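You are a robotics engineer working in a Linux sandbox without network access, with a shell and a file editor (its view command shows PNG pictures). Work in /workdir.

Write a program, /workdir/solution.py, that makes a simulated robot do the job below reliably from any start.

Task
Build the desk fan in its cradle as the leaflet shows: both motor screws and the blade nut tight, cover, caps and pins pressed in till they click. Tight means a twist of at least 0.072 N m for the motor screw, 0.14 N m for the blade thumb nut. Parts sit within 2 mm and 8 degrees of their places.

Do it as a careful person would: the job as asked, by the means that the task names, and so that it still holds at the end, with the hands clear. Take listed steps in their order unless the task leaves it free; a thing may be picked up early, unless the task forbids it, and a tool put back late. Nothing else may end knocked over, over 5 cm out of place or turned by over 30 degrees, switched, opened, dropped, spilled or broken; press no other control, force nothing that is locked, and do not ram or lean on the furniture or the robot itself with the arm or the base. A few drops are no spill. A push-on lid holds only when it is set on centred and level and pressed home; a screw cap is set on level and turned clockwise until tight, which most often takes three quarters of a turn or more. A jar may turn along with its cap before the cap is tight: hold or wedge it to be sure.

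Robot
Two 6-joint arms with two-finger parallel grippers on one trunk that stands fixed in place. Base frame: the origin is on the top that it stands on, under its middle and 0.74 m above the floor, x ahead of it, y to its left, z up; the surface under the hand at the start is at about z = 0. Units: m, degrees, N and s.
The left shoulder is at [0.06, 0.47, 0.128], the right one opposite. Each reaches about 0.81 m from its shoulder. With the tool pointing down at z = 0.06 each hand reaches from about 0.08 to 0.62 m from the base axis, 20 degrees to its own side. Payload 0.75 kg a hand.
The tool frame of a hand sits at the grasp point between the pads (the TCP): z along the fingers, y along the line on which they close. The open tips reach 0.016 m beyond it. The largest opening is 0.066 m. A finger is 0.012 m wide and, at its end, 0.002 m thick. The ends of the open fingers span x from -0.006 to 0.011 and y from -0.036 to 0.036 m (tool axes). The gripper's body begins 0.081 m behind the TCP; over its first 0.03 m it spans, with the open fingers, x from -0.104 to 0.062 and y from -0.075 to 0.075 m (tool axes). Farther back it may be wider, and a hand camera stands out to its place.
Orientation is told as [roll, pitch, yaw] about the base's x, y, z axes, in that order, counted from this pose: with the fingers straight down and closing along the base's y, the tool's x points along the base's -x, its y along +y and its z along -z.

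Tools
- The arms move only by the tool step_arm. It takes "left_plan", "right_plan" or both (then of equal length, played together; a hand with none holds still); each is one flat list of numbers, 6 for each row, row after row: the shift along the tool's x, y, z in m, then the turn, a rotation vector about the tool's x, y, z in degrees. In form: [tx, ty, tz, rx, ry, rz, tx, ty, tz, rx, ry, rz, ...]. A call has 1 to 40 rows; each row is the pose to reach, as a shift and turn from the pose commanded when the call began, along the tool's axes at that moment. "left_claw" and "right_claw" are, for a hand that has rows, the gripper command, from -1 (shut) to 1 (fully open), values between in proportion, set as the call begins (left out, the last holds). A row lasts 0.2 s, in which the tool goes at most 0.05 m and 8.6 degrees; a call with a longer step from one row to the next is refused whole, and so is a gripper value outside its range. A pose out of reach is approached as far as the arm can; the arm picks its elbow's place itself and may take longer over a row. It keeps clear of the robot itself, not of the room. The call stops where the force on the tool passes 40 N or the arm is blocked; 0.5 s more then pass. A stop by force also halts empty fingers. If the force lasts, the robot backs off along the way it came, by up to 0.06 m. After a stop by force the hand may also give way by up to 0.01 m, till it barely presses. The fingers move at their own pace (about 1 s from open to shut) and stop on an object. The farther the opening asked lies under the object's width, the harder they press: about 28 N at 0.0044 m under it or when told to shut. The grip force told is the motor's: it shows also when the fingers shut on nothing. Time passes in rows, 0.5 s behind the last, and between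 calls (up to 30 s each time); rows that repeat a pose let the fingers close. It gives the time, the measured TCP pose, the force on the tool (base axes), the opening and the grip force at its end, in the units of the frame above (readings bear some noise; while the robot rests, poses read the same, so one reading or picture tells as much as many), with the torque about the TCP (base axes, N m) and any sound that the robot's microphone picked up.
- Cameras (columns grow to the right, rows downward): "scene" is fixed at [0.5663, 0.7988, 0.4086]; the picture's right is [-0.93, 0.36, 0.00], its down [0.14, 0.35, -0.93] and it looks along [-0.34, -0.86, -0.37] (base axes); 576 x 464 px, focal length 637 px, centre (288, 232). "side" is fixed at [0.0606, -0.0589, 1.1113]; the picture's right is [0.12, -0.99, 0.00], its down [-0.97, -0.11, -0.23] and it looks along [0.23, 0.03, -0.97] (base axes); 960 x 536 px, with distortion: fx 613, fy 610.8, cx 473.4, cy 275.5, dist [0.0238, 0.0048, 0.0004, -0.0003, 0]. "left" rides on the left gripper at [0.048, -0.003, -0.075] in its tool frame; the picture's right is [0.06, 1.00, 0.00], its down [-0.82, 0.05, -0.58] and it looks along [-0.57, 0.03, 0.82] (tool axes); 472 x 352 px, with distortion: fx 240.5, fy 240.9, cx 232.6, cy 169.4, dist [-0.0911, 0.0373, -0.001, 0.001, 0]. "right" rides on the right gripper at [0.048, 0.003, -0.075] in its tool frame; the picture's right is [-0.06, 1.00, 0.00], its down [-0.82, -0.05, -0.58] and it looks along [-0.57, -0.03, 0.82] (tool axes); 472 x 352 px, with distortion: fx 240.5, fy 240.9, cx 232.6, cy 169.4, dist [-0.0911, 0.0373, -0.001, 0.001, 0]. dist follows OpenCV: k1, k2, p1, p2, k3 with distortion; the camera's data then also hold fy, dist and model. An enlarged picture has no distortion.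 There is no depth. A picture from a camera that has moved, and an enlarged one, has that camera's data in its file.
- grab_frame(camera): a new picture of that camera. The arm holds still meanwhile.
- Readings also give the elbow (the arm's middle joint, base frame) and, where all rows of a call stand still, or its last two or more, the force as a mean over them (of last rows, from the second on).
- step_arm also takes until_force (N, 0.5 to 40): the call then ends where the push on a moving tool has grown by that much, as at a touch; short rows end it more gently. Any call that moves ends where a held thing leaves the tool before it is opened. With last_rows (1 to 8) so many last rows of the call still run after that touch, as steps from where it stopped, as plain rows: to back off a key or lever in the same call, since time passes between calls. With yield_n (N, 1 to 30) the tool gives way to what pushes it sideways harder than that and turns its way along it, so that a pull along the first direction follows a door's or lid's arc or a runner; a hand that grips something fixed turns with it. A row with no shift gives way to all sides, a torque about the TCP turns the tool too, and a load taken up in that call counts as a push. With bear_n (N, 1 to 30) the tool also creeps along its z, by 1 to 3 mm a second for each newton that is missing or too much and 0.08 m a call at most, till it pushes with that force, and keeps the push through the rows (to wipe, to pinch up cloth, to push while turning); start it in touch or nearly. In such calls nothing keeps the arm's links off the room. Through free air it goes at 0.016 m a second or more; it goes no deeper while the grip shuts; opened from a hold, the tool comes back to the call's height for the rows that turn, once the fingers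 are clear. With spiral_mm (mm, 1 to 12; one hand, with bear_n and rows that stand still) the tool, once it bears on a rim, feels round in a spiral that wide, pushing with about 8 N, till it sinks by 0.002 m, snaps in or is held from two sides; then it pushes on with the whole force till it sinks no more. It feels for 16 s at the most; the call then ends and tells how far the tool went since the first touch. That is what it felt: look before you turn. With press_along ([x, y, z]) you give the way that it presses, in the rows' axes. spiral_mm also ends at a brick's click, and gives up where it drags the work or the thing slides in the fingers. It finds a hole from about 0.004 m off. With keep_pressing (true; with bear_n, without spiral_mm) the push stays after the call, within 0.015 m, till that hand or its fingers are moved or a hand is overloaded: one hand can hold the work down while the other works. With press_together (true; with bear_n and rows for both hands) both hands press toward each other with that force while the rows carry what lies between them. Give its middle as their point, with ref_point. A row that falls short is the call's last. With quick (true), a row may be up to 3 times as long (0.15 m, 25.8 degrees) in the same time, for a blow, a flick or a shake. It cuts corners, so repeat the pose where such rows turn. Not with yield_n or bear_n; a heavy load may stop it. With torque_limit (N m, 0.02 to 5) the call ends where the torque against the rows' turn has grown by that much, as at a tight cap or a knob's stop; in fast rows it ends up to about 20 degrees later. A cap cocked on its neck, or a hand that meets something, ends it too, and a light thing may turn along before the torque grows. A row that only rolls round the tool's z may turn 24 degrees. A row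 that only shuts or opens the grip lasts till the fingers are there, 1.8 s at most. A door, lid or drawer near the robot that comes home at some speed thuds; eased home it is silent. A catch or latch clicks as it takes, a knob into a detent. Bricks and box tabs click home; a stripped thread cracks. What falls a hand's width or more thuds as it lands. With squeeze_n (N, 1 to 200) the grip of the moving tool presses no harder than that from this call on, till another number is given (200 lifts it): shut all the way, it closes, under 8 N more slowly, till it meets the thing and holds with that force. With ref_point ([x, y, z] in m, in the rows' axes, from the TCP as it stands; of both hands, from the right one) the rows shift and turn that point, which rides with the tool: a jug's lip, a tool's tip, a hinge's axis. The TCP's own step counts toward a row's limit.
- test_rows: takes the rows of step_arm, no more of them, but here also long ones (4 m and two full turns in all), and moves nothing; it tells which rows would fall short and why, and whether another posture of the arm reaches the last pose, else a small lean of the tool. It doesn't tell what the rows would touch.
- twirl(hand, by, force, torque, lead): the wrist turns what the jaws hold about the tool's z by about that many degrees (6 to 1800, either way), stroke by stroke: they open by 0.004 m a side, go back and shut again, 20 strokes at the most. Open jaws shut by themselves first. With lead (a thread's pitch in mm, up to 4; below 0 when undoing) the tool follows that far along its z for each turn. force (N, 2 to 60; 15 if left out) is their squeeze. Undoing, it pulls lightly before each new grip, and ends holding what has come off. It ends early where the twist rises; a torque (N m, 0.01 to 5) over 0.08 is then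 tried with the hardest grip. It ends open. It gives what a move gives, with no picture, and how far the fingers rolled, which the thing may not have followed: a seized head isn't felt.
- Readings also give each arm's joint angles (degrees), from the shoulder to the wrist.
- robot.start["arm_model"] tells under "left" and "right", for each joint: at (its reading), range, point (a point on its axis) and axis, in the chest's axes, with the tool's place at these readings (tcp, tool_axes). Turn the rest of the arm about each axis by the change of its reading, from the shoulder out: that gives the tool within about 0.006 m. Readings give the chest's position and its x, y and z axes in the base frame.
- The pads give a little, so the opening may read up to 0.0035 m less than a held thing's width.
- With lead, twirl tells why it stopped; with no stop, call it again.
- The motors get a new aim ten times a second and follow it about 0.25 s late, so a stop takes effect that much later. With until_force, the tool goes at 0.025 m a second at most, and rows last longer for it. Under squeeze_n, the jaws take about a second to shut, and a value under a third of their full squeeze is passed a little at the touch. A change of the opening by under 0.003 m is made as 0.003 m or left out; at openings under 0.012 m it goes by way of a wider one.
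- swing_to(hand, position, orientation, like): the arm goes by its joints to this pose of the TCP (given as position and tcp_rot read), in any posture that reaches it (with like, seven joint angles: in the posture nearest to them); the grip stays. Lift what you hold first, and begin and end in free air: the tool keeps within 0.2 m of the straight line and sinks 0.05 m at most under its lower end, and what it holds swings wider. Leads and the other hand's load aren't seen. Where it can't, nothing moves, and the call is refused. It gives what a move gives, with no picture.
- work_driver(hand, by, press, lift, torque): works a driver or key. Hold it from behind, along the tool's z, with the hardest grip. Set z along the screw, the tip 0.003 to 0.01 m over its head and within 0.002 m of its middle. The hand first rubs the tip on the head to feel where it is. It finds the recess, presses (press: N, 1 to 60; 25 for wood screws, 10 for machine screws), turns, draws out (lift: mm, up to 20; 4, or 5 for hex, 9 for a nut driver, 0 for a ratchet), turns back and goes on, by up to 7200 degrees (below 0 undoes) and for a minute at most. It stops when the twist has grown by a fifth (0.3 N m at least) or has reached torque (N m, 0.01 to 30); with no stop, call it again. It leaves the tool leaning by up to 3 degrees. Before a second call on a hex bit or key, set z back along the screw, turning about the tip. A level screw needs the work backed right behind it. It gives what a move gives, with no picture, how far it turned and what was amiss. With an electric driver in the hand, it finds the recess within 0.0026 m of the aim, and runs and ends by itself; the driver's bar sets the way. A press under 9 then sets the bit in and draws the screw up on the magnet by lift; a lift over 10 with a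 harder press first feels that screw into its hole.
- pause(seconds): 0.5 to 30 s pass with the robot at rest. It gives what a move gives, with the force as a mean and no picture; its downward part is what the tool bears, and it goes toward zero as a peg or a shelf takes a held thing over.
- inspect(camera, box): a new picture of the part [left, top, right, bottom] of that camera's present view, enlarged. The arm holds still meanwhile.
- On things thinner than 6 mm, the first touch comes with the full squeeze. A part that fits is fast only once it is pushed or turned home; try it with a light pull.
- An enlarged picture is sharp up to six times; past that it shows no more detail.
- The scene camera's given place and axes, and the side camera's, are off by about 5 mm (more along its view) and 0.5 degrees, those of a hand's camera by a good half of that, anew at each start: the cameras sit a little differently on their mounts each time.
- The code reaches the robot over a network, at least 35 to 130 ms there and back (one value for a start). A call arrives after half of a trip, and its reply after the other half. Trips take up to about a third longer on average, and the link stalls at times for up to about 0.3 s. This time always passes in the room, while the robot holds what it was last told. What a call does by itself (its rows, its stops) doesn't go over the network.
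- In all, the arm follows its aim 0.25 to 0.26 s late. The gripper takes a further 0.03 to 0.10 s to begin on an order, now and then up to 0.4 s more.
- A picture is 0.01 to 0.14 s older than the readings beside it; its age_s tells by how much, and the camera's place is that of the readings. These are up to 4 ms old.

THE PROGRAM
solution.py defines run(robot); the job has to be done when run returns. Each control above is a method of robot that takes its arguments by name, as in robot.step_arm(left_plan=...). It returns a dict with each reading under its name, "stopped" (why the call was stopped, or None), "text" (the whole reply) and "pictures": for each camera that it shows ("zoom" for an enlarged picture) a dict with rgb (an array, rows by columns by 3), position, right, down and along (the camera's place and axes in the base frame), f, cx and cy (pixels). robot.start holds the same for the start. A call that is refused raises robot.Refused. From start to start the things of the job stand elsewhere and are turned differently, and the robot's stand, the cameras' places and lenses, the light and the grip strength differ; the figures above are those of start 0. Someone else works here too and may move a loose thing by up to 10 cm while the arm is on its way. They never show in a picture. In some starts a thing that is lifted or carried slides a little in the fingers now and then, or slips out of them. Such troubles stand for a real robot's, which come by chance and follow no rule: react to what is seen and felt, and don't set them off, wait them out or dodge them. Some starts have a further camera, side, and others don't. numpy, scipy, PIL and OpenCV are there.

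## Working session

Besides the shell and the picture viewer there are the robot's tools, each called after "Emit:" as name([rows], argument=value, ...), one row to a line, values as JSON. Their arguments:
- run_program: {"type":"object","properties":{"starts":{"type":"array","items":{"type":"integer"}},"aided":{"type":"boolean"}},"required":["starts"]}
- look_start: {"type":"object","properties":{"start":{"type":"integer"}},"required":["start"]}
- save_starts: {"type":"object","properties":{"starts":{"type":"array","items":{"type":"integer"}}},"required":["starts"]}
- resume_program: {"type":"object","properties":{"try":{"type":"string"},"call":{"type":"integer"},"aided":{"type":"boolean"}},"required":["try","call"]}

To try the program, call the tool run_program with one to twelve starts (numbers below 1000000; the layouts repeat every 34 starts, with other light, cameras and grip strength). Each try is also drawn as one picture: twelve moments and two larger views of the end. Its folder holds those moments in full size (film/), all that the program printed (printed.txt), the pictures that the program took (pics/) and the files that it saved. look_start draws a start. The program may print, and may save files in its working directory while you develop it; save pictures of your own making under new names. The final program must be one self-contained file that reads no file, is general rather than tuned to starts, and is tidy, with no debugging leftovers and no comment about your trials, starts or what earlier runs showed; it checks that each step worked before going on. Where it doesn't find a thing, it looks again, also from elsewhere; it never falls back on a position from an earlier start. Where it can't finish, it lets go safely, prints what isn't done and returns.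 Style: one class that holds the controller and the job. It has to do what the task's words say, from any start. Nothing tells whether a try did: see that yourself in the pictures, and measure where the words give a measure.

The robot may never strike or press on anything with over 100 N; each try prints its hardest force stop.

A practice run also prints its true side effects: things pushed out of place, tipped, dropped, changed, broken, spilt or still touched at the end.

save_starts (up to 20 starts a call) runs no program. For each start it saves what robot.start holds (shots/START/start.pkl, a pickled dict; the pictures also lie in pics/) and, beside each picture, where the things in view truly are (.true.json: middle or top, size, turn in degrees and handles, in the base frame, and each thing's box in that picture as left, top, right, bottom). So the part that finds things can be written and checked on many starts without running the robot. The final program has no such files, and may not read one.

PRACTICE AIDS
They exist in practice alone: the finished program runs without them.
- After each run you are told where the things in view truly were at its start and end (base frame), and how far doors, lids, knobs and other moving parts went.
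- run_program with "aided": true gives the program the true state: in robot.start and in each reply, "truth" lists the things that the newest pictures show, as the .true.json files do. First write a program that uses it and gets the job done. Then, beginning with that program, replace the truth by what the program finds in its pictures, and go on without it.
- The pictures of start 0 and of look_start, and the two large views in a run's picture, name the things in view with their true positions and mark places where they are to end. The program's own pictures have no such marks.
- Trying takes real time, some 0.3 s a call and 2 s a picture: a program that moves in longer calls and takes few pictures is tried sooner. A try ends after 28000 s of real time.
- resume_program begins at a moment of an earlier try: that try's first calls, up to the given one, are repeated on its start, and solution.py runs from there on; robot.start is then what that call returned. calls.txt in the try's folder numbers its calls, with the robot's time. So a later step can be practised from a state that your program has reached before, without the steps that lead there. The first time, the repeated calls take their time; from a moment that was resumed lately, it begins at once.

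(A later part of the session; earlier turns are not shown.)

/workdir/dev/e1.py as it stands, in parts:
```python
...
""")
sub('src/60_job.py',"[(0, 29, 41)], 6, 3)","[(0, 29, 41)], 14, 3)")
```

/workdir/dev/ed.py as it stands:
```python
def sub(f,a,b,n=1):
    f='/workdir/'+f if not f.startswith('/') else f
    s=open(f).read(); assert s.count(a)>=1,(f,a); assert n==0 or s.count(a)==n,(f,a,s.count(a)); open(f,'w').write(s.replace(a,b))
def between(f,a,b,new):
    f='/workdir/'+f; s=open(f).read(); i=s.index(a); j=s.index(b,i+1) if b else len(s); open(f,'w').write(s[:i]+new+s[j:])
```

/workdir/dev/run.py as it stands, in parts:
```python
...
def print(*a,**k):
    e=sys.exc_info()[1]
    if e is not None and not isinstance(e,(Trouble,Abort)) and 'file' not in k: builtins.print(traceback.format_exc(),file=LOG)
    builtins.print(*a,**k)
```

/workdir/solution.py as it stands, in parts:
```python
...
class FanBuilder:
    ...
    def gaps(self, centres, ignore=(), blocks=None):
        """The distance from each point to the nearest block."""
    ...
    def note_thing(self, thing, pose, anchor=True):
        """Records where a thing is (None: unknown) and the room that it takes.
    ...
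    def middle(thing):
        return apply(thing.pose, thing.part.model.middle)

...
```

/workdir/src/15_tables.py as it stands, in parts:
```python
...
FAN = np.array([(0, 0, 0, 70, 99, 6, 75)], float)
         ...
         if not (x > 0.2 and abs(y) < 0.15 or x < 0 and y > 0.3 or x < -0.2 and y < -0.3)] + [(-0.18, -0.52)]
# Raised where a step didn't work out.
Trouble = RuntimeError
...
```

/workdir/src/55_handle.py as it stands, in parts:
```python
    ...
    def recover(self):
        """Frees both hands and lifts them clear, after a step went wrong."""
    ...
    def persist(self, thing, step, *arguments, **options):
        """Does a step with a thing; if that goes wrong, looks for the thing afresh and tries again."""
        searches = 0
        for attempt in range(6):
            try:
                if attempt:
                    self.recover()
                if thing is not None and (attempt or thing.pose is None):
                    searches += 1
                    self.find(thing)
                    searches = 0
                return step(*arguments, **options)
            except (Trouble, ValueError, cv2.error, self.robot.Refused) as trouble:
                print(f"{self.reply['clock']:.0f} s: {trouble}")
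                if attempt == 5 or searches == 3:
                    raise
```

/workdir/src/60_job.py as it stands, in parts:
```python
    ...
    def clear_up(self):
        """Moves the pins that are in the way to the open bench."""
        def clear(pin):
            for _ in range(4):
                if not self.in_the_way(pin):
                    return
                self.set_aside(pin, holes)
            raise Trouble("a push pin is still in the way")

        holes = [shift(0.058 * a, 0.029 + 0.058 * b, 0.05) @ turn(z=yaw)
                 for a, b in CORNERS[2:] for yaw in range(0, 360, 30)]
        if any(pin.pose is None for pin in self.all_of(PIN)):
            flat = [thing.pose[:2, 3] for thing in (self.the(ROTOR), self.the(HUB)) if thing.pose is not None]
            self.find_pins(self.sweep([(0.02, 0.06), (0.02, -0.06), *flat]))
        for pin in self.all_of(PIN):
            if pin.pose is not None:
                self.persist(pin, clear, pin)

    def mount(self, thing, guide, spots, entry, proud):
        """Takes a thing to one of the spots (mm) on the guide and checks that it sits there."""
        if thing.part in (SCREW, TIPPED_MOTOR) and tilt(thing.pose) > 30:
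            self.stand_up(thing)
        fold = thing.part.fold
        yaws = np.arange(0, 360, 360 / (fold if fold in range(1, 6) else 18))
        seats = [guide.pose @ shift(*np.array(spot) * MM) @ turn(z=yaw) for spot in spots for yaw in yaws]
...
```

Emit:
run_program(starts=[96,63,58,59,61,64,65])

```text
start 96: the program ran to its end; ended at 2047 s after 1329 calls; force stops 0; side effects: none; picture: runs/105_start96/film.png
truly, at the start (base frame, m): desk fan housing middle [0.194, 0.217, 0.024], turned 114.0 degrees; eared motor middle [0.19, 0.055, 0.023], turned -176.0 degrees; fan rotor middle [0.492, -0.492, 0.005], turned 38.0 degrees; battery pack middle [0.609, 0.23, 0.009], turned -160.0 degrees; speed board middle [0.388, -0.217, 0.014], turned -53.0 degrees; front guard middle [0.158, -0.285, 0.014], turned -179.0 degrees; motor screw middle [0.45, 0.055, 0.03], turned 0.0 degrees; push pin middle [0.207, -0.135, 0.005], turned 154.0 degrees; push pin middle [0.386, 0.02, 0.013], turned -100.0 degrees; push pin middle [0.477, -0.015, 0.008], turned 83.0 degrees; push pin middle [0.361, 0.083, 0.005], turned 146.0 degrees; blade thumb nut middle [0.413, 0.081, 0.007], turned -67.0 degrees; battery cover middle [0.336, -0.305, 0.01], turned 1.0 degrees; speed wheel cap middle [0.565, -0.36, 0.007], turned 170.0 degrees; hub cap middle [0.274, -0.482, 0.005], turned 56.0 degrees; electric cross screwdriver middle [0.312, 0.379, 0.159], turned 0.0 degrees
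truly, at the end (base frame, m): desk fan housing middle [0.317, -0.045, 0.032], turned 0.0 degrees; eared motor middle [0.318, -0.016, 0.034], turned 178.0 degrees; fan rotor middle [0.317, -0.014, 0.043], turned -57.0 degrees; battery pack middle [0.287, -0.115, 0.055], turned 0.0 degrees; speed board middle [0.355, -0.117, 0.064], turned -180.0 degrees; front guard middle [0.317, -0.015, 0.063], turned 180.0 degrees; motor screw middle [0.343, -0.016, 0.028], turned -147.0 degrees; push pin middle [0.259, -0.073, 0.06], turned 84.0 degrees; push pin middle [0.375, -0.074, 0.06], turned -169.0 degrees; push pin middle [0.376, 0.042, 0.06], turned -35.0 degrees; push pin middle [0.26, 0.043, 0.06], turned 111.0 degrees; blade thumb nut middle [0.318, -0.016, 0.055], turned -163.0 degrees; battery cover middle [0.317, -0.115, 0.059], turned 0.0 degrees; speed wheel cap middle [0.355, -0.117, 0.075], turned 49.0 degrees; hub cap middle [0.317, -0.015, 0.077], turned -169.0 degrees; electric cross screwdriver middle [0.315, 0.379, 0.159], turned 0.0 degrees
truly, parts that move: way bar (green end pushed in: it drives in; red: o slides from -5 (shut) to 5 (open) mm: 5 at the start, 5 to 5 on the way, 5 at the end; electric cross screwdriver shaft turns from 0 (shut) to 360 (open) degrees: 0 at the start, -4878.9 to 0 on the way, -4878.9 at the end
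511 s: something holds the right arm back
The fan is built.

start 63: the program ran to its end; ended at 28905 s after 13677 calls; force stops 0; side effects: none; picture: runs/105_start63/film.png
truly, at the start (base frame, m): desk fan housing middle [0.308, 0.202, 0.024], turned 15.0 degrees; eared motor middle [0.463, 0.155, 0.023], turned 145.0 degrees; fan rotor middle [0.511, -0.371, 0.005], turned -98.0 degrees; battery pack middle [0.462, 0.247, 0.009], turned 53.0 degrees; speed board middle [0.394, -0.492, 0.014], turned -108.0 degrees; front guard middle [0.283, -0.232, 0.014], turned 87.0 degrees; motor screw middle [0.45, 0.055, 0.03], turned 0.0 degrees; push pin middle [0.492, 0.249, 0.014], turned 80.0 degrees; push pin middle [0.397, -0.294, 0.005], turned 110.0 degrees; push pin middle [0.332, -0.103, 0.013], turned 157.0 degrees; push pin middle [0.417, -0.142, 0.005], turned -34.0 degrees; blade thumb nut middle [0.503, 0.378, 0.007], turned -48.0 degrees; battery cover middle [0.327, -0.387, 0.01], turned -155.0 degrees; speed wheel cap middle [0.271, -0.592, 0.007], turned 129.0 degrees; hub cap middle [0.277, -0.519, 0.005], turned 83.0 degrees; electric cross screwdriver middle [0.312, 0.379, 0.159], turned 0.0 degrees
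truly, at the end (base frame, m): desk fan housing middle [0.308, 0.202, 0.024], turned 15.0 degrees; eared motor middle [0.463, 0.155, 0.023], turned 145.0 degrees; fan rotor middle [0.511, -0.371, 0.005], turned -98.0 degrees; battery pack middle [0.462, 0.247, 0.009], turned 53.0 degrees; speed board middle [0.394, -0.492, 0.014], turned -108.0 degrees; front guard middle [0.283, -0.232, 0.014], turned 87.0 degrees; motor screw middle [0.45, 0.055, 0.03], turned 0.0 degrees; push pin middle [0.492, 0.249, 0.014], turned 80.0 degrees; push pin middle [0.397, -0.294, 0.005], turned 110.0 degrees; push pin middle [0.159, 0.062, 0.005], turned 88.0 degrees; push pin middle [0.178, 0.0, 0.005], turned -60.0 degrees; blade thumb nut middle [0.503, 0.378, 0.007], turned -48.0 degrees; battery cover middle [0.327, -0.387, 0.01], turned -155.0 degrees; speed wheel cap middle [0.271, -0.592, 0.007], turned 129.0 degrees; hub cap middle [0.277, -0.519, 0.005], turned 83.0 degrees; electric cross screwdriver middle [0.312, 0.379, 0.159], turned 0.0 degrees
truly, parts that move: way bar (green end pushed in: it drives in; red: o slides from -5 (shut) to 5 (open) mm: 5 at the start, 5 to 5 on the way, 5 at the end; electric cross screwdriver shaft turns from 0 (shut) to 360 (open) degrees: 0 at the start, 0 to 0 on the way, 0 at the end
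758 s: the push pin isn't where it was
2289 s: the push pin wasn't found
3859 s: the push pin wasn't found
3976 s: the fingers missed the push pin
5427 s: the push pin wasn't found
6927 s: the push pin wasn't found
6927 s: the push pin wasn't found
7014 s: the push pin isn't where it was
8466 s: the push pin wasn't found
9972 s: the push pin wasn't found
11432 s: the push pin wasn't found
11432 s: the push pin wasn't found
11451 s: the push pin isn't where it was
12865 s: the push pin wasn't found
14297 s: the push pin wasn't found
15784 s: the push pin wasn't found
15784 s: the push pin wasn't found
15805 s: the push pin isn't where it was
17315 s: the push pin wasn't found
18787 s: the push pin wasn't found
20232 s: the push pin wasn't found
20232 s: the push pin wasn't found
20251 s: the push pin isn't where it was
21693 s: the push pin wasn't found
23177 s: the push pin wasn't found
24611 s: the push pin wasn't found
24611 s: the push pin wasn't found
24632 s: the push pin isn't where it was
26074 s: the push pin wasn't found
27482 s: the push pin wasn't found
28897 s: the push pin wasn't found
28897 s: the push pin wasn't found
Not done (the push pin wasn't found): clearing the cradle, housing, motor, setting the motor screws, tightening the motor screws, rotor, blade nut, battery, speed board, battery cover, speed wheel cap, front guard, push pins, hub cap.

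start 58: the program ran to its end; ended at 2125 s after 1383 calls; force stops 0; side effects: none; picture: runs/105_start58/film.png
truly, at the start (base frame, m): desk fan housing middle [0.27, 0.213, 0.024], turned 3.0 degrees; eared motor middle [0.459, 0.279, 0.023], turned -94.0 degrees; fan rotor middle [0.513, -0.369, 0.005], turned 175.0 degrees; battery pack middle [0.435, 0.178, 0.009], turned 0.0 degrees; speed board middle [0.421, -0.253, 0.014], turned 50.0 degrees; front guard middle [0.086, -0.157, 0.014], turned 87.0 degrees; motor screw middle [0.45, 0.055, 0.03], turned 0.0 degrees; motor screw middle [0.45, 0.015, 0.03], turned 0.0 degrees; push pin middle [0.321, -0.07, 0.013], turned 41.0 degrees; push pin middle [0.271, -0.054, 0.013], turned 168.0 degrees; push pin middle [0.427, -0.019, 0.005], turned 53.0 degrees; push pin middle [0.453, -0.358, 0.005], turned -106.0 degrees; blade thumb nut middle [0.54, 0.369, 0.007], turned -91.0 degrees; battery cover middle [0.309, -0.408, 0.01], turned 28.0 degrees; speed wheel cap middle [0.384, -0.556, 0.007], turned 116.0 degrees; hub cap middle [0.19, -0.317, 0.005], turned 107.0 degrees
truly, at the end (base frame, m): desk fan housing middle [0.317, -0.044, 0.032], turned 0.0 degrees; eared motor middle [0.318, -0.015, 0.034], turned 179.0 degrees; fan rotor middle [0.319, -0.014, 0.043], turned -108.0 degrees; battery pack middle [0.289, -0.116, 0.055], turned 180.0 degrees; front guard middle [0.318, -0.015, 0.063], turned 180.0 degrees; motor screw middle [0.343, -0.016, 0.028], turned -148.0 degrees; motor screw middle [0.291, -0.015, 0.028], turned 73.0 degrees; push pin middle [0.259, -0.073, 0.06], turned 148.0 degrees; push pin middle [0.375, -0.074, 0.06], turned -128.0 degrees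; push pin middle [0.26, 0.043, 0.06], turned 25.0 degrees; push pin middle [0.376, 0.042, 0.06], turned -159.0 degrees; blade thumb nut middle [0.318, -0.015, 0.055], turned -35.0 degrees; battery cover middle [0.317, -0.115, 0.059], turned 0.0 degrees; speed wheel cap middle [0.355, -0.116, 0.075], turned 177.0 degrees; hub cap middle [0.318, -0.015, 0.077], turned 126.0 degrees; electric cross screwdriver middle [0.315, 0.382, 0.159], turned 0.0 degrees
1407 s: something holds the right arm back
The fan is built.

start 59: the program ran to its end; ended at 1870 s after 1228 calls; force stops 0; side effects: none; picture: runs/105_start59/film.png
truly, at the start (base frame, m): desk fan housing middle [0.17, 0.154, 0.024], turned 97.0 degrees; eared motor middle [0.497, 0.33, 0.023], turned 8.0 degrees; fan rotor middle [0.53, -0.384, 0.005], turned -124.0 degrees; battery pack middle [0.432, 0.248, 0.009], turned 106.0 degrees; speed board middle [0.368, -0.241, 0.014], turned 126.0 degrees; front guard middle [0.217, -0.239, 0.014], turned -124.0 degrees; motor screw middle [0.45, 0.055, 0.03], turned 0.0 degrees; motor screw middle [0.45, 0.015, 0.03], turned 0.0 degrees; push pin middle [0.372, -0.195, 0.005], turned 59.0 degrees; push pin middle [0.461, -0.386, 0.005], turned 180.0 degrees; push pin middle [0.417, -0.012, 0.005], turned -9.0 degrees; push pin middle [0.453, 0.119, 0.005], turned -35.0 degrees; blade thumb nut middle [0.415, -0.073, 0.007], turned -73.0 degrees; battery cover middle [0.25, -0.428, 0.01], turned 1.0 degrees; speed wheel cap middle [0.392, -0.318, 0.007], turned -139.0 degrees; hub cap middle [0.373, -0.56, 0.005], turned -158.0 degrees
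truly, at the end (base frame, m): desk fan housing middle [0.317, -0.044, 0.032], turned 0.0 degrees; eared motor middle [0.317, -0.015, 0.034], turned 0.0 degrees; fan rotor middle [0.316, -0.013, 0.043], turned -65.0 degrees; battery pack middle [0.288, -0.116, 0.055], turned 0.0 degrees; speed board middle [0.355, -0.116, 0.064], turned 0.0 degrees; front guard middle [0.317, -0.016, 0.063], turned 0.0 degrees; motor screw middle [0.343, -0.015, 0.028], turned -134.0 degrees; motor screw middle [0.291, -0.015, 0.028], turned 156.0 degrees; push pin middle [0.375, 0.043, 0.06], turned -5.0 degrees; push pin middle [0.259, -0.073, 0.06], turned 145.0 degrees; push pin middle [0.375, -0.073, 0.06], turned -151.0 degrees; push pin middle [0.259, 0.043, 0.06], turned -31.0 degrees; blade thumb nut middle [0.317, -0.015, 0.055], turned -47.0 degrees; battery cover middle [0.317, -0.115, 0.059], turned 0.0 degrees; speed wheel cap middle [0.355, -0.116, 0.075], turned -119.0 degrees; hub cap middle [0.317, -0.016, 0.077], turned -160.0 degrees
The fan is built.

start 61: the program ran to its end; ended at 1961 s after 1290 calls; force stops 0; side effects: none; picture: runs/105_start61/film.png
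truly, at the start (base frame, m): desk fan housing middle [0.259, 0.198, 0.024], turned 16.0 degrees; eared motor middle [0.419, 0.135, 0.023], turned -102.0 degrees; fan rotor middle [0.555, -0.389, 0.005], turned -120.0 degrees; battery pack middle [0.545, 0.354, 0.009], turned -154.0 degrees; speed board middle [0.408, -0.227, 0.014], turned 45.0 degrees; front guard middle [0.213, -0.235, 0.014], turned 64.0 degrees; motor screw middle [0.45, 0.055, 0.03], turned 0.0 degrees; motor screw middle [0.45, 0.015, 0.03], turned 0.0 degrees; push pin middle [0.312, -0.029, 0.013], turned 173.0 degrees; push pin middle [0.279, -0.079, 0.013], turned 5.0 degrees; push pin middle [0.318, 0.033, 0.013], turned -21.0 degrees; push pin middle [0.431, -0.43, 0.005], turned -73.0 degrees; blade thumb nut middle [0.416, -0.131, 0.007], turned -162.0 degrees; battery cover middle [0.219, -0.428, 0.01], turned -9.0 degrees; speed wheel cap middle [0.313, -0.599, 0.007], turned -2.0 degrees; hub cap middle [0.409, -0.507, 0.005], turned 50.0 degrees
truly, at the end (base frame, m): desk fan housing middle [0.318, -0.044, 0.032], turned 0.0 degrees; eared motor middle [0.318, -0.015, 0.034], turned 179.0 degrees; fan rotor middle [0.317, -0.017, 0.043], turned 54.0 degrees; battery pack middle [0.288, -0.116, 0.055], turned -180.0 degrees; speed board middle [0.355, -0.116, 0.064], turned 0.0 degrees; front guard middle [0.318, -0.015, 0.063], turned 0.0 degrees; motor screw middle [0.344, -0.015, 0.028], turned -146.0 degrees; motor screw middle [0.292, -0.015, 0.028], turned 75.0 degrees; push pin middle [0.376, 0.043, 0.06], turned -23.0 degrees; push pin middle [0.376, -0.073, 0.06], turned -170.0 degrees; push pin middle [0.26, 0.043, 0.06], turned -61.0 degrees; push pin middle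 [0.26, -0.073, 0.06], turned 110.0 degrees; blade thumb nut middle [0.318, -0.015, 0.055], turned -133.0 degrees; battery cover middle [0.318, -0.115, 0.059], turned 0.0 degrees; speed wheel cap middle [0.355, -0.116, 0.075], turned 139.0 degrees; hub cap middle [0.318, -0.015, 0.077], turned -29.0 degrees
The fan is built.

start 64: the program ran to its end; ended at 2017 s after 1236 calls; force stops 1, the hardest at 46 N; side effects: none; picture: runs/105_start64/film.png
truly, at the start (base frame, m): desk fan housing middle [0.289, 0.256, 0.024], turned -9.0 degrees; eared motor middle [0.554, 0.351, 0.023], turned -74.0 degrees; fan rotor middle [0.496, -0.342, 0.005], turned -27.0 degrees; battery pack middle [0.443, 0.302, 0.009], turned 158.0 degrees; speed board middle [0.147, -0.173, 0.014], turned -126.0 degrees; front guard middle [0.317, -0.207, 0.014], turned 0.0 degrees; motor screw middle [0.45, 0.105, 0.03], turned 0.0 degrees; motor screw middle [0.45, 0.065, 0.03], turned 0.0 degrees; push pin middle [0.216, -0.054, 0.005], turned 36.0 degrees; push pin middle [0.564, -0.229, 0.005], turned 19.0 degrees; push pin middle [0.379, -0.074, 0.013], turned -18.0 degrees; push pin middle [0.312, 0.019, 0.013], turned 146.0 degrees; blade thumb nut middle [0.457, 0.183, 0.007], turned -110.0 degrees; battery cover middle [0.325, -0.335, 0.01], turned 0.0 degrees; speed wheel cap middle [0.343, -0.499, 0.007], turned 7.0 degrees; hub cap middle [0.331, -0.426, 0.005], turned 34.0 degrees
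truly, at the end (base frame, m): desk fan housing middle [0.318, 0.006, 0.032], turned 0.0 degrees; eared motor middle [0.318, 0.034, 0.034], turned 179.0 degrees; fan rotor middle [0.319, 0.035, 0.043], turned -139.0 degrees; battery pack middle [0.288, -0.066, 0.055], turned -179.0 degrees; speed board middle [0.356, -0.066, 0.064], turned 180.0 degrees; front guard middle [0.318, 0.035, 0.063], turned -90.0 degrees; motor screw middle [0.344, 0.035, 0.028], turned -157.0 degrees; motor screw middle [0.292, 0.035, 0.028], turned 115.0 degrees; push pin middle [0.26, -0.023, 0.06], turned 77.0 degrees; push pin middle [0.564, -0.229, 0.005], turned 19.0 degrees; push pin middle [0.376, -0.023, 0.06], turned 179.0 degrees; push pin middle [0.162, 0.065, 0.005], turned -25.0 degrees; blade thumb nut middle [0.318, 0.034, 0.055], turned 131.0 degrees; battery cover middle [0.318, -0.065, 0.059], turned 0.0 degrees; speed wheel cap middle [0.356, -0.066, 0.075], turned -133.0 degrees; hub cap middle [0.331, -0.426, 0.005], turned 34.0 degrees
424 s: the fingers can't get at the push pin
452 s: the fingers can't get at the push pin
485 s: the fingers can't get at the push pin
520 s: the fingers can't get at the push pin
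553 s: the fingers can't get at the push pin
585 s: the fingers can't get at the push pin
585 s: the fingers can't get at the push pin
585 s: the fingers can't get at the push pin
621 s: the fingers can't get at the push pin
1833 s: stopped in row 3 (right hand): the force on the tool passed its limit at 46 N (the readings are from after the stop); the commanded pose is now the measured one
1870 s: the fingers missed the push pin
1908 s: the push pin isn't where it was
1952 s: the fingers missed the push pin
1977 s: the push pin isn't where it was
2008 s: the fingers missed the push pin
Not done (the fingers missed the push pin): push pins, hub cap.

start 65: the program ran to its end; ended at 2220 s after 1351 calls; force stops 1, the hardest at 42 N; side effects: none; picture: runs/105_start65/film.png
truly, at the start (base frame, m): desk fan housing middle [0.209, 0.207, 0.024], turned -100.0 degrees; eared motor middle [0.395, 0.211, 0.023], turned 9.0 degrees; fan rotor middle [0.555, -0.422, 0.005], turned 165.0 degrees; battery pack middle [0.502, 0.314, 0.009], turned 118.0 degrees; speed board middle [0.341, -0.275, 0.014], turned 126.0 degrees; front guard middle [0.176, -0.262, 0.014], turned 154.0 degrees; motor screw middle [0.45, 0.055, 0.03], turned 0.0 degrees; push pin middle [0.322, 0.03, 0.013], turned -125.0 degrees; push pin middle [0.436, -0.325, 0.005], turned 102.0 degrees; push pin middle [0.462, -0.23, 0.005], turned 46.0 degrees; push pin middle [0.372, -0.205, 0.005], turned 63.0 degrees; blade thumb nut middle [0.421, 0.007, 0.007], turned 143.0 degrees; battery cover middle [0.345, -0.43, 0.01], turned -7.0 degrees; speed wheel cap middle [0.23, -0.452, 0.007], turned -93.0 degrees; hub cap middle [0.412, -0.205, 0.005], turned 110.0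 degrees; electric cross screwdriver middle [0.312, 0.379, 0.159], turned 0.0 degrees
truly, at the end (base frame, m): desk fan housing middle [0.318, -0.044, 0.032], turned 0.0 degrees; eared motor middle [0.317, -0.015, 0.034], turned 0.0 degrees; fan rotor middle [0.316, -0.014, 0.043], turned -32.0 degrees; battery pack middle [0.289, -0.116, 0.055], turned -180.0 degrees; speed board middle [0.355, -0.116, 0.064], turned -180.0 degrees; front guard middle [0.317, -0.015, 0.063], turned -90.0 degrees; motor screw middle [0.344, -0.015, 0.028], turned -142.0 degrees; push pin middle [0.259, 0.043, 0.06], turned -50.0 degrees; push pin middle [0.26, -0.073, 0.06], turned 104.0 degrees; push pin middle [0.376, -0.073, 0.06], turned 5.0 degrees; push pin middle [0.375, 0.043, 0.06], turned -23.0 degrees; blade thumb nut middle [0.317, -0.015, 0.055], turned -125.0 degrees; battery cover middle [0.318, -0.115, 0.059], turned 0.0 degrees; speed wheel cap middle [0.355, -0.116, 0.075], turned 68.0 degrees; hub cap middle [0.317, -0.015, 0.077], turned -25.0 degrees; electric cross screwdriver middle [0.314, 0.38, 0.159], turned 1.0 degrees
truly, parts that move: way bar (green end pushed in: it drives in; red: o slides from -5 (shut) to 5 (open) mm: 5 at the start, 5 to 5 on the way, 5 at the end; electric cross screwdriver shaft turns from 0 (shut) to 360 (open) degrees: 0 at the start, 0 to 0 on the way, 0 at the end
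552 s: stopped in row 6 (left hand): the held thing left the tool; the commanded pose is now the measured one
859 s: stopped in row 3 (right hand): the force on the tool passed its limit at 42 N (the readings are from after the stop); the commanded pose is now the measured one
2030 s: the hub cap isn't where it was
The fan is built.
```

```bash
cd /workdir; cp solution.py data/solution_105.py; cd dev; cat > _e.py <<'E'
from ed import sub
sub('src/60_job.py','''        """Moves the pins that are in the way to the open bench."""
''','''        """Moves the pins that are in the way to the open bench; a stubborn one off the cradle is sought later."""
''')
sub('src/60_job.py','''            if pin.pose is not None:
                self.persist(pin, clear, pin)
''','''            try:
                if pin.pose is not None:
                    self.persist(pin, clear, pin)
            except Trouble:
                if pin.pose is not None and self.gaps(self.middle(pin), blocks=FAN) < 0.02:
                    raise
                self.recover()
                self.note_thing(pin, None)
''')
sub('src/55_handle.py','''                if attempt == 5 or searches == 3:
''','''                if attempt == 5 or searches == 3 or self.reply["clock"] > PATIENCE:
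''')
sub('src/15_tables.py','''# Raised where a step''','''# After this long (s), no step is tried again.
PATIENCE = 15000
# Raised where a step''')
E
python3 _e.py; cd ..; cat src/*.py > solution.py; awk 'length>120' solution.py; python3 -c "import solution; print(solution.PATIENCE)"; diff data/solution_105.py solution.py
```

```text
15000
435a436,437
> # After this long (s), no step is tried again.
> PATIENCE = 15000
2112c2114
<                 if attempt == 5 or searches == 3:
---
>                 if attempt == 5 or searches == 3 or self.reply["clock"] > PATIENCE:
2156c2158
<         """Moves the pins that are in the way to the open bench."""
---
>         """Moves the pins that are in the way to the open bench; a stubborn one off the cradle is sought later."""
2170,2171c2172,2179
<             if pin.pose is not None:
<                 self.persist(pin, clear, pin)
---
>             try:
>                 if pin.pose is not None:
>                     self.persist(pin, clear, pin)
>             except Trouble:
>                 if pin.pose is not None and self.gaps(self.middle(pin), blocks=FAN) < 0.02:
>                     raise
>                 self.recover()
>                 self.note_thing(pin, None)
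```

Emit:
run_program(starts=[136,137])

```text
start 136: the program ran to its end; ended at 2328 s after 1520 calls; force stops 1, the hardest at 40 N; side effects: none; picture: runs/106_start136/film.png
truly, at the start (base frame, m): desk fan housing middle [0.263, 0.192, 0.024], turned 101.0 degrees; eared motor middle [0.438, 0.16, 0.023], turned -11.0 degrees; fan rotor middle [0.535, -0.416, 0.005], turned 44.0 degrees; battery pack middle [0.534, 0.258, 0.009], turned 134.0 degrees; speed board middle [0.357, -0.207, 0.014], turned 14.0 degrees; front guard middle [0.134, -0.222, 0.014], turned 123.0 degrees; motor screw middle [0.45, 0.055, 0.03], turned 0.0 degrees; motor screw middle [0.45, 0.015, 0.03], turned 0.0 degrees; push pin middle [0.408, -0.069, 0.005], turned 146.0 degrees; push pin middle [0.311, -0.096, 0.013], turned -54.0 degrees; push pin middle [0.332, -0.003, 0.013], turned 149.0 degrees; push pin middle [0.439, -0.101, 0.011], turned -13.0 degrees; blade thumb nut middle [0.415, 0.104, 0.007], turned -22.0 degrees; battery cover middle [0.307, -0.406, 0.01], turned 6.0 degrees; speed wheel cap middle [0.199, -0.36, 0.007], turned 158.0 degrees; hub cap middle [0.194, -0.486, 0.005], turned 43.0 degrees
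truly, at the end (base frame, m): desk fan housing middle [0.317, -0.045, 0.032], turned 0.0 degrees; eared motor middle [0.318, -0.016, 0.034], turned 179.0 degrees; fan rotor middle [0.319, -0.016, 0.043], turned 174.0 degrees; battery pack middle [0.288, -0.117, 0.055], turned 0.0 degrees; speed board middle [0.355, -0.117, 0.064], turned 0.0 degrees; front guard middle [0.317, -0.016, 0.063], turned -90.0 degrees; motor screw middle [0.343, -0.016, 0.028], turned -143.0 degrees; motor screw middle [0.291, -0.016, 0.028], turned 35.0 degrees; push pin middle [0.259, -0.074, 0.06], turned -155.0 degrees; push pin middle [0.376, 0.042, 0.06], turned -132.0 degrees; push pin middle [0.26, 0.042, 0.06], turned 121.0 degrees; push pin middle [0.375, -0.074, 0.06], turned -154.0 degrees; blade thumb nut middle [0.318, -0.016, 0.055], turned 51.0 degrees; battery cover middle [0.317, -0.115, 0.059], turned 0.0 degrees; speed wheel cap middle [0.355, -0.117, 0.075], turned -121.0 degrees; hub cap middle [0.317, -0.016, 0.077], turned 2.0 degrees
743 s: stopped in row 2 (right hand): the force on the tool passed its limit at 40 N (the readings are from after the stop); the commanded pose is now the measured one
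The fan is built.

start 137: the program ran to its end; ended at 1987 s after 1377 calls; force stops 0; side effects: none; picture: runs/106_start137/film.png
truly, at the start (base frame, m): desk fan housing middle [0.197, 0.221, 0.024], turned -19.0 degrees; eared motor middle [0.348, 0.182, 0.023], turned -71.0 degrees; fan rotor middle [0.57, -0.429, 0.005], turned 65.0 degrees; battery pack middle [0.546, 0.35, 0.009], turned 100.0 degrees; speed board middle [0.336, -0.227, 0.014], turned -30.0 degrees; front guard middle [0.209, -0.287, 0.014], turned -11.0 degrees; push pin middle [0.477, -0.142, 0.008], turned 115.0 degrees; push pin middle [0.188, -0.044, 0.005], turned 44.0 degrees; push pin middle [0.416, -0.031, 0.005], turned -124.0 degrees; push pin middle [0.384, -0.469, 0.005], turned 9.0 degrees; blade thumb nut middle [0.481, 0.251, 0.007], turned -35.0 degrees; battery cover middle [0.238, -0.506, 0.01], turned 38.0 degrees; speed wheel cap middle [0.475, -0.211, 0.007], turned -153.0 degrees; hub cap middle [0.411, -0.257, 0.005], turned -68.0 degrees; electric cross screwdriver middle [0.315, 0.381, 0.159], turned -11.0 degrees; way bar (green end pushed in: it drives in; red: o middle [0.313, 0.376, 0.109], slid to 0.005 (shut -0.005, open 0.005)
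truly, at the end (base frame, m): desk fan housing middle [0.317, -0.045, 0.032], turned 0.0 degrees; eared motor middle [0.317, -0.015, 0.034], turned 179.0 degrees; fan rotor middle [0.316, -0.014, 0.043], turned -49.0 degrees; battery pack middle [0.289, -0.116, 0.055], turned 0.0 degrees; front guard middle [0.317, -0.015, 0.063], turned 90.0 degrees; motor screw middle [0.343, -0.015, 0.028], turned 50.0 degrees; push pin middle [0.259, 0.042, 0.06], turned -61.0 degrees; push pin middle [0.375, 0.043, 0.06], turned -29.0 degrees; push pin middle [0.259, -0.074, 0.06], turned 145.0 degrees; push pin middle [0.375, -0.073, 0.06], turned -147.0 degrees; blade thumb nut middle [0.317, -0.015, 0.055], turned 31.0 degrees; battery cover middle [0.317, -0.115, 0.059], turned 0.0 degrees; speed wheel cap middle [0.356, -0.116, 0.075], turned -92.0 degrees; hub cap middle [0.317, -0.015, 0.077], turned 179.0 degrees; electric cross screwdriver middle [0.312, 0.383, 0.159], turned -11.0 degrees; way bar (green end pushed in: it drives in; red: o middle [0.311, 0.377, 0.109], slid to 0.005 (shut -0.005, open 0.005)
truly, parts that move: way bar (green end pushed in: it drives in; red: o slides from -5 (shut) to 5 (open) mm: 5 at the start, 5 to 5 on the way, 5 at the end; electric cross screwdriver shaft turns from 0 (shut) to 360 (open) degrees: 0 at the start, -4920 to 0 on the way, -4920 at the end
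1042 s: the battery isn't where it was
The fan is built.
```

View /workdir/runs/106_start136/film.png

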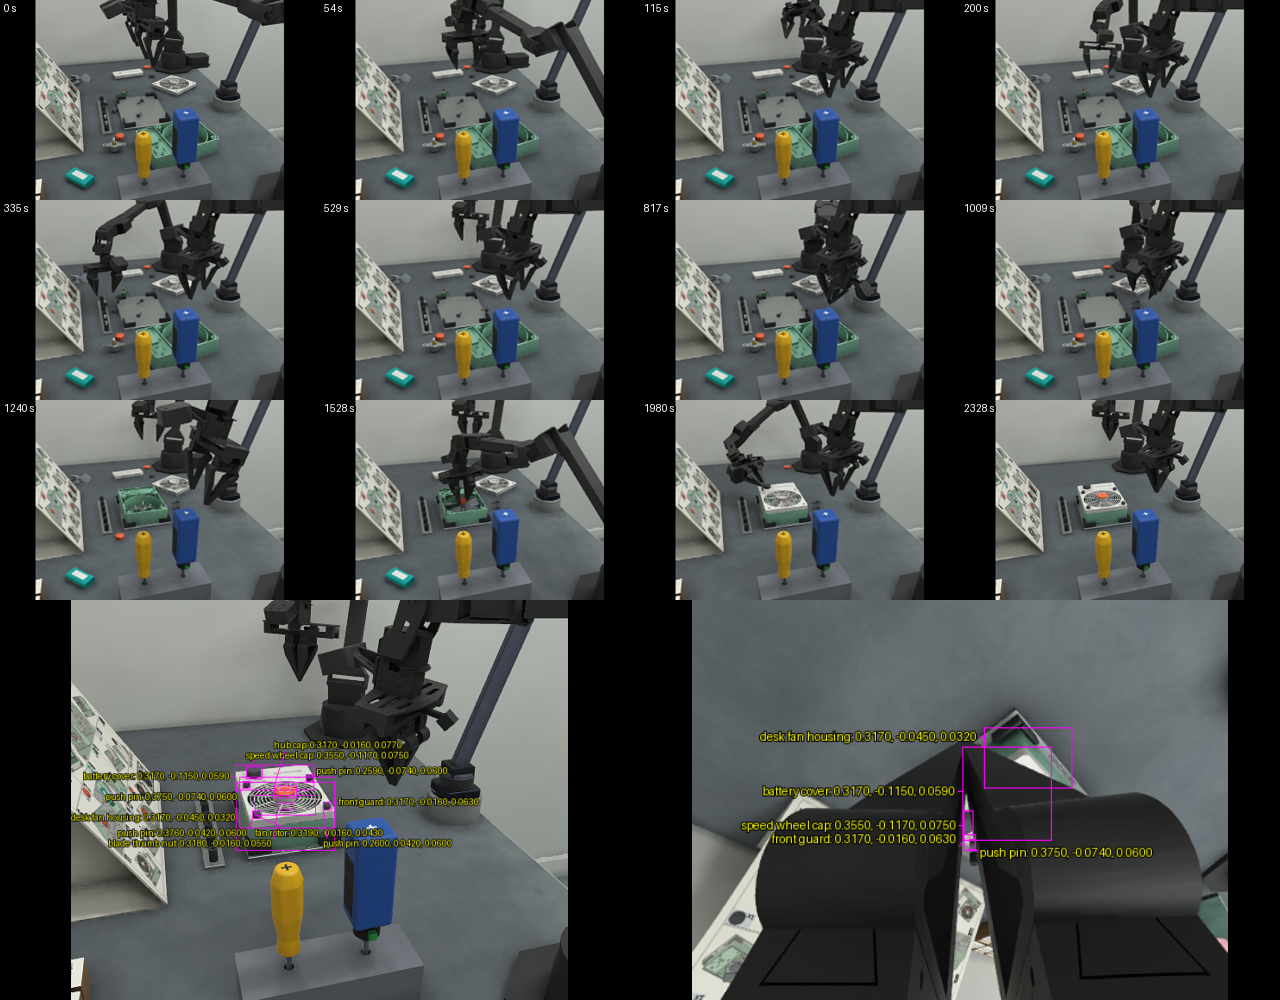

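```bash
cd /workdir; cmp solution.py runs/106_start137/solution.py && echo same; grep -nE "open\(|pickle|truth|sys\.path" solution.py; grep -c "^class " solution.py; ls -ltr --time-style=full-iso runs/101_*/printed.txt | awk '{print $7,$9}'
```

```text
same
1
05:26:13.699566209 runs/101_start62/printed.txt
05:27:09.131568547 runs/101_start60/printed.txt
05:27:24.475569194 runs/101_start31/printed.txt
05:27:26.607943926 runs/101_start33/printed.txt
05:30:20.943576637 runs/101_start32/printed.txt
05:30:24.175576773 runs/101_start30/printed.txt
05:54:44.923638385 runs/101_start29/printed.txt
```

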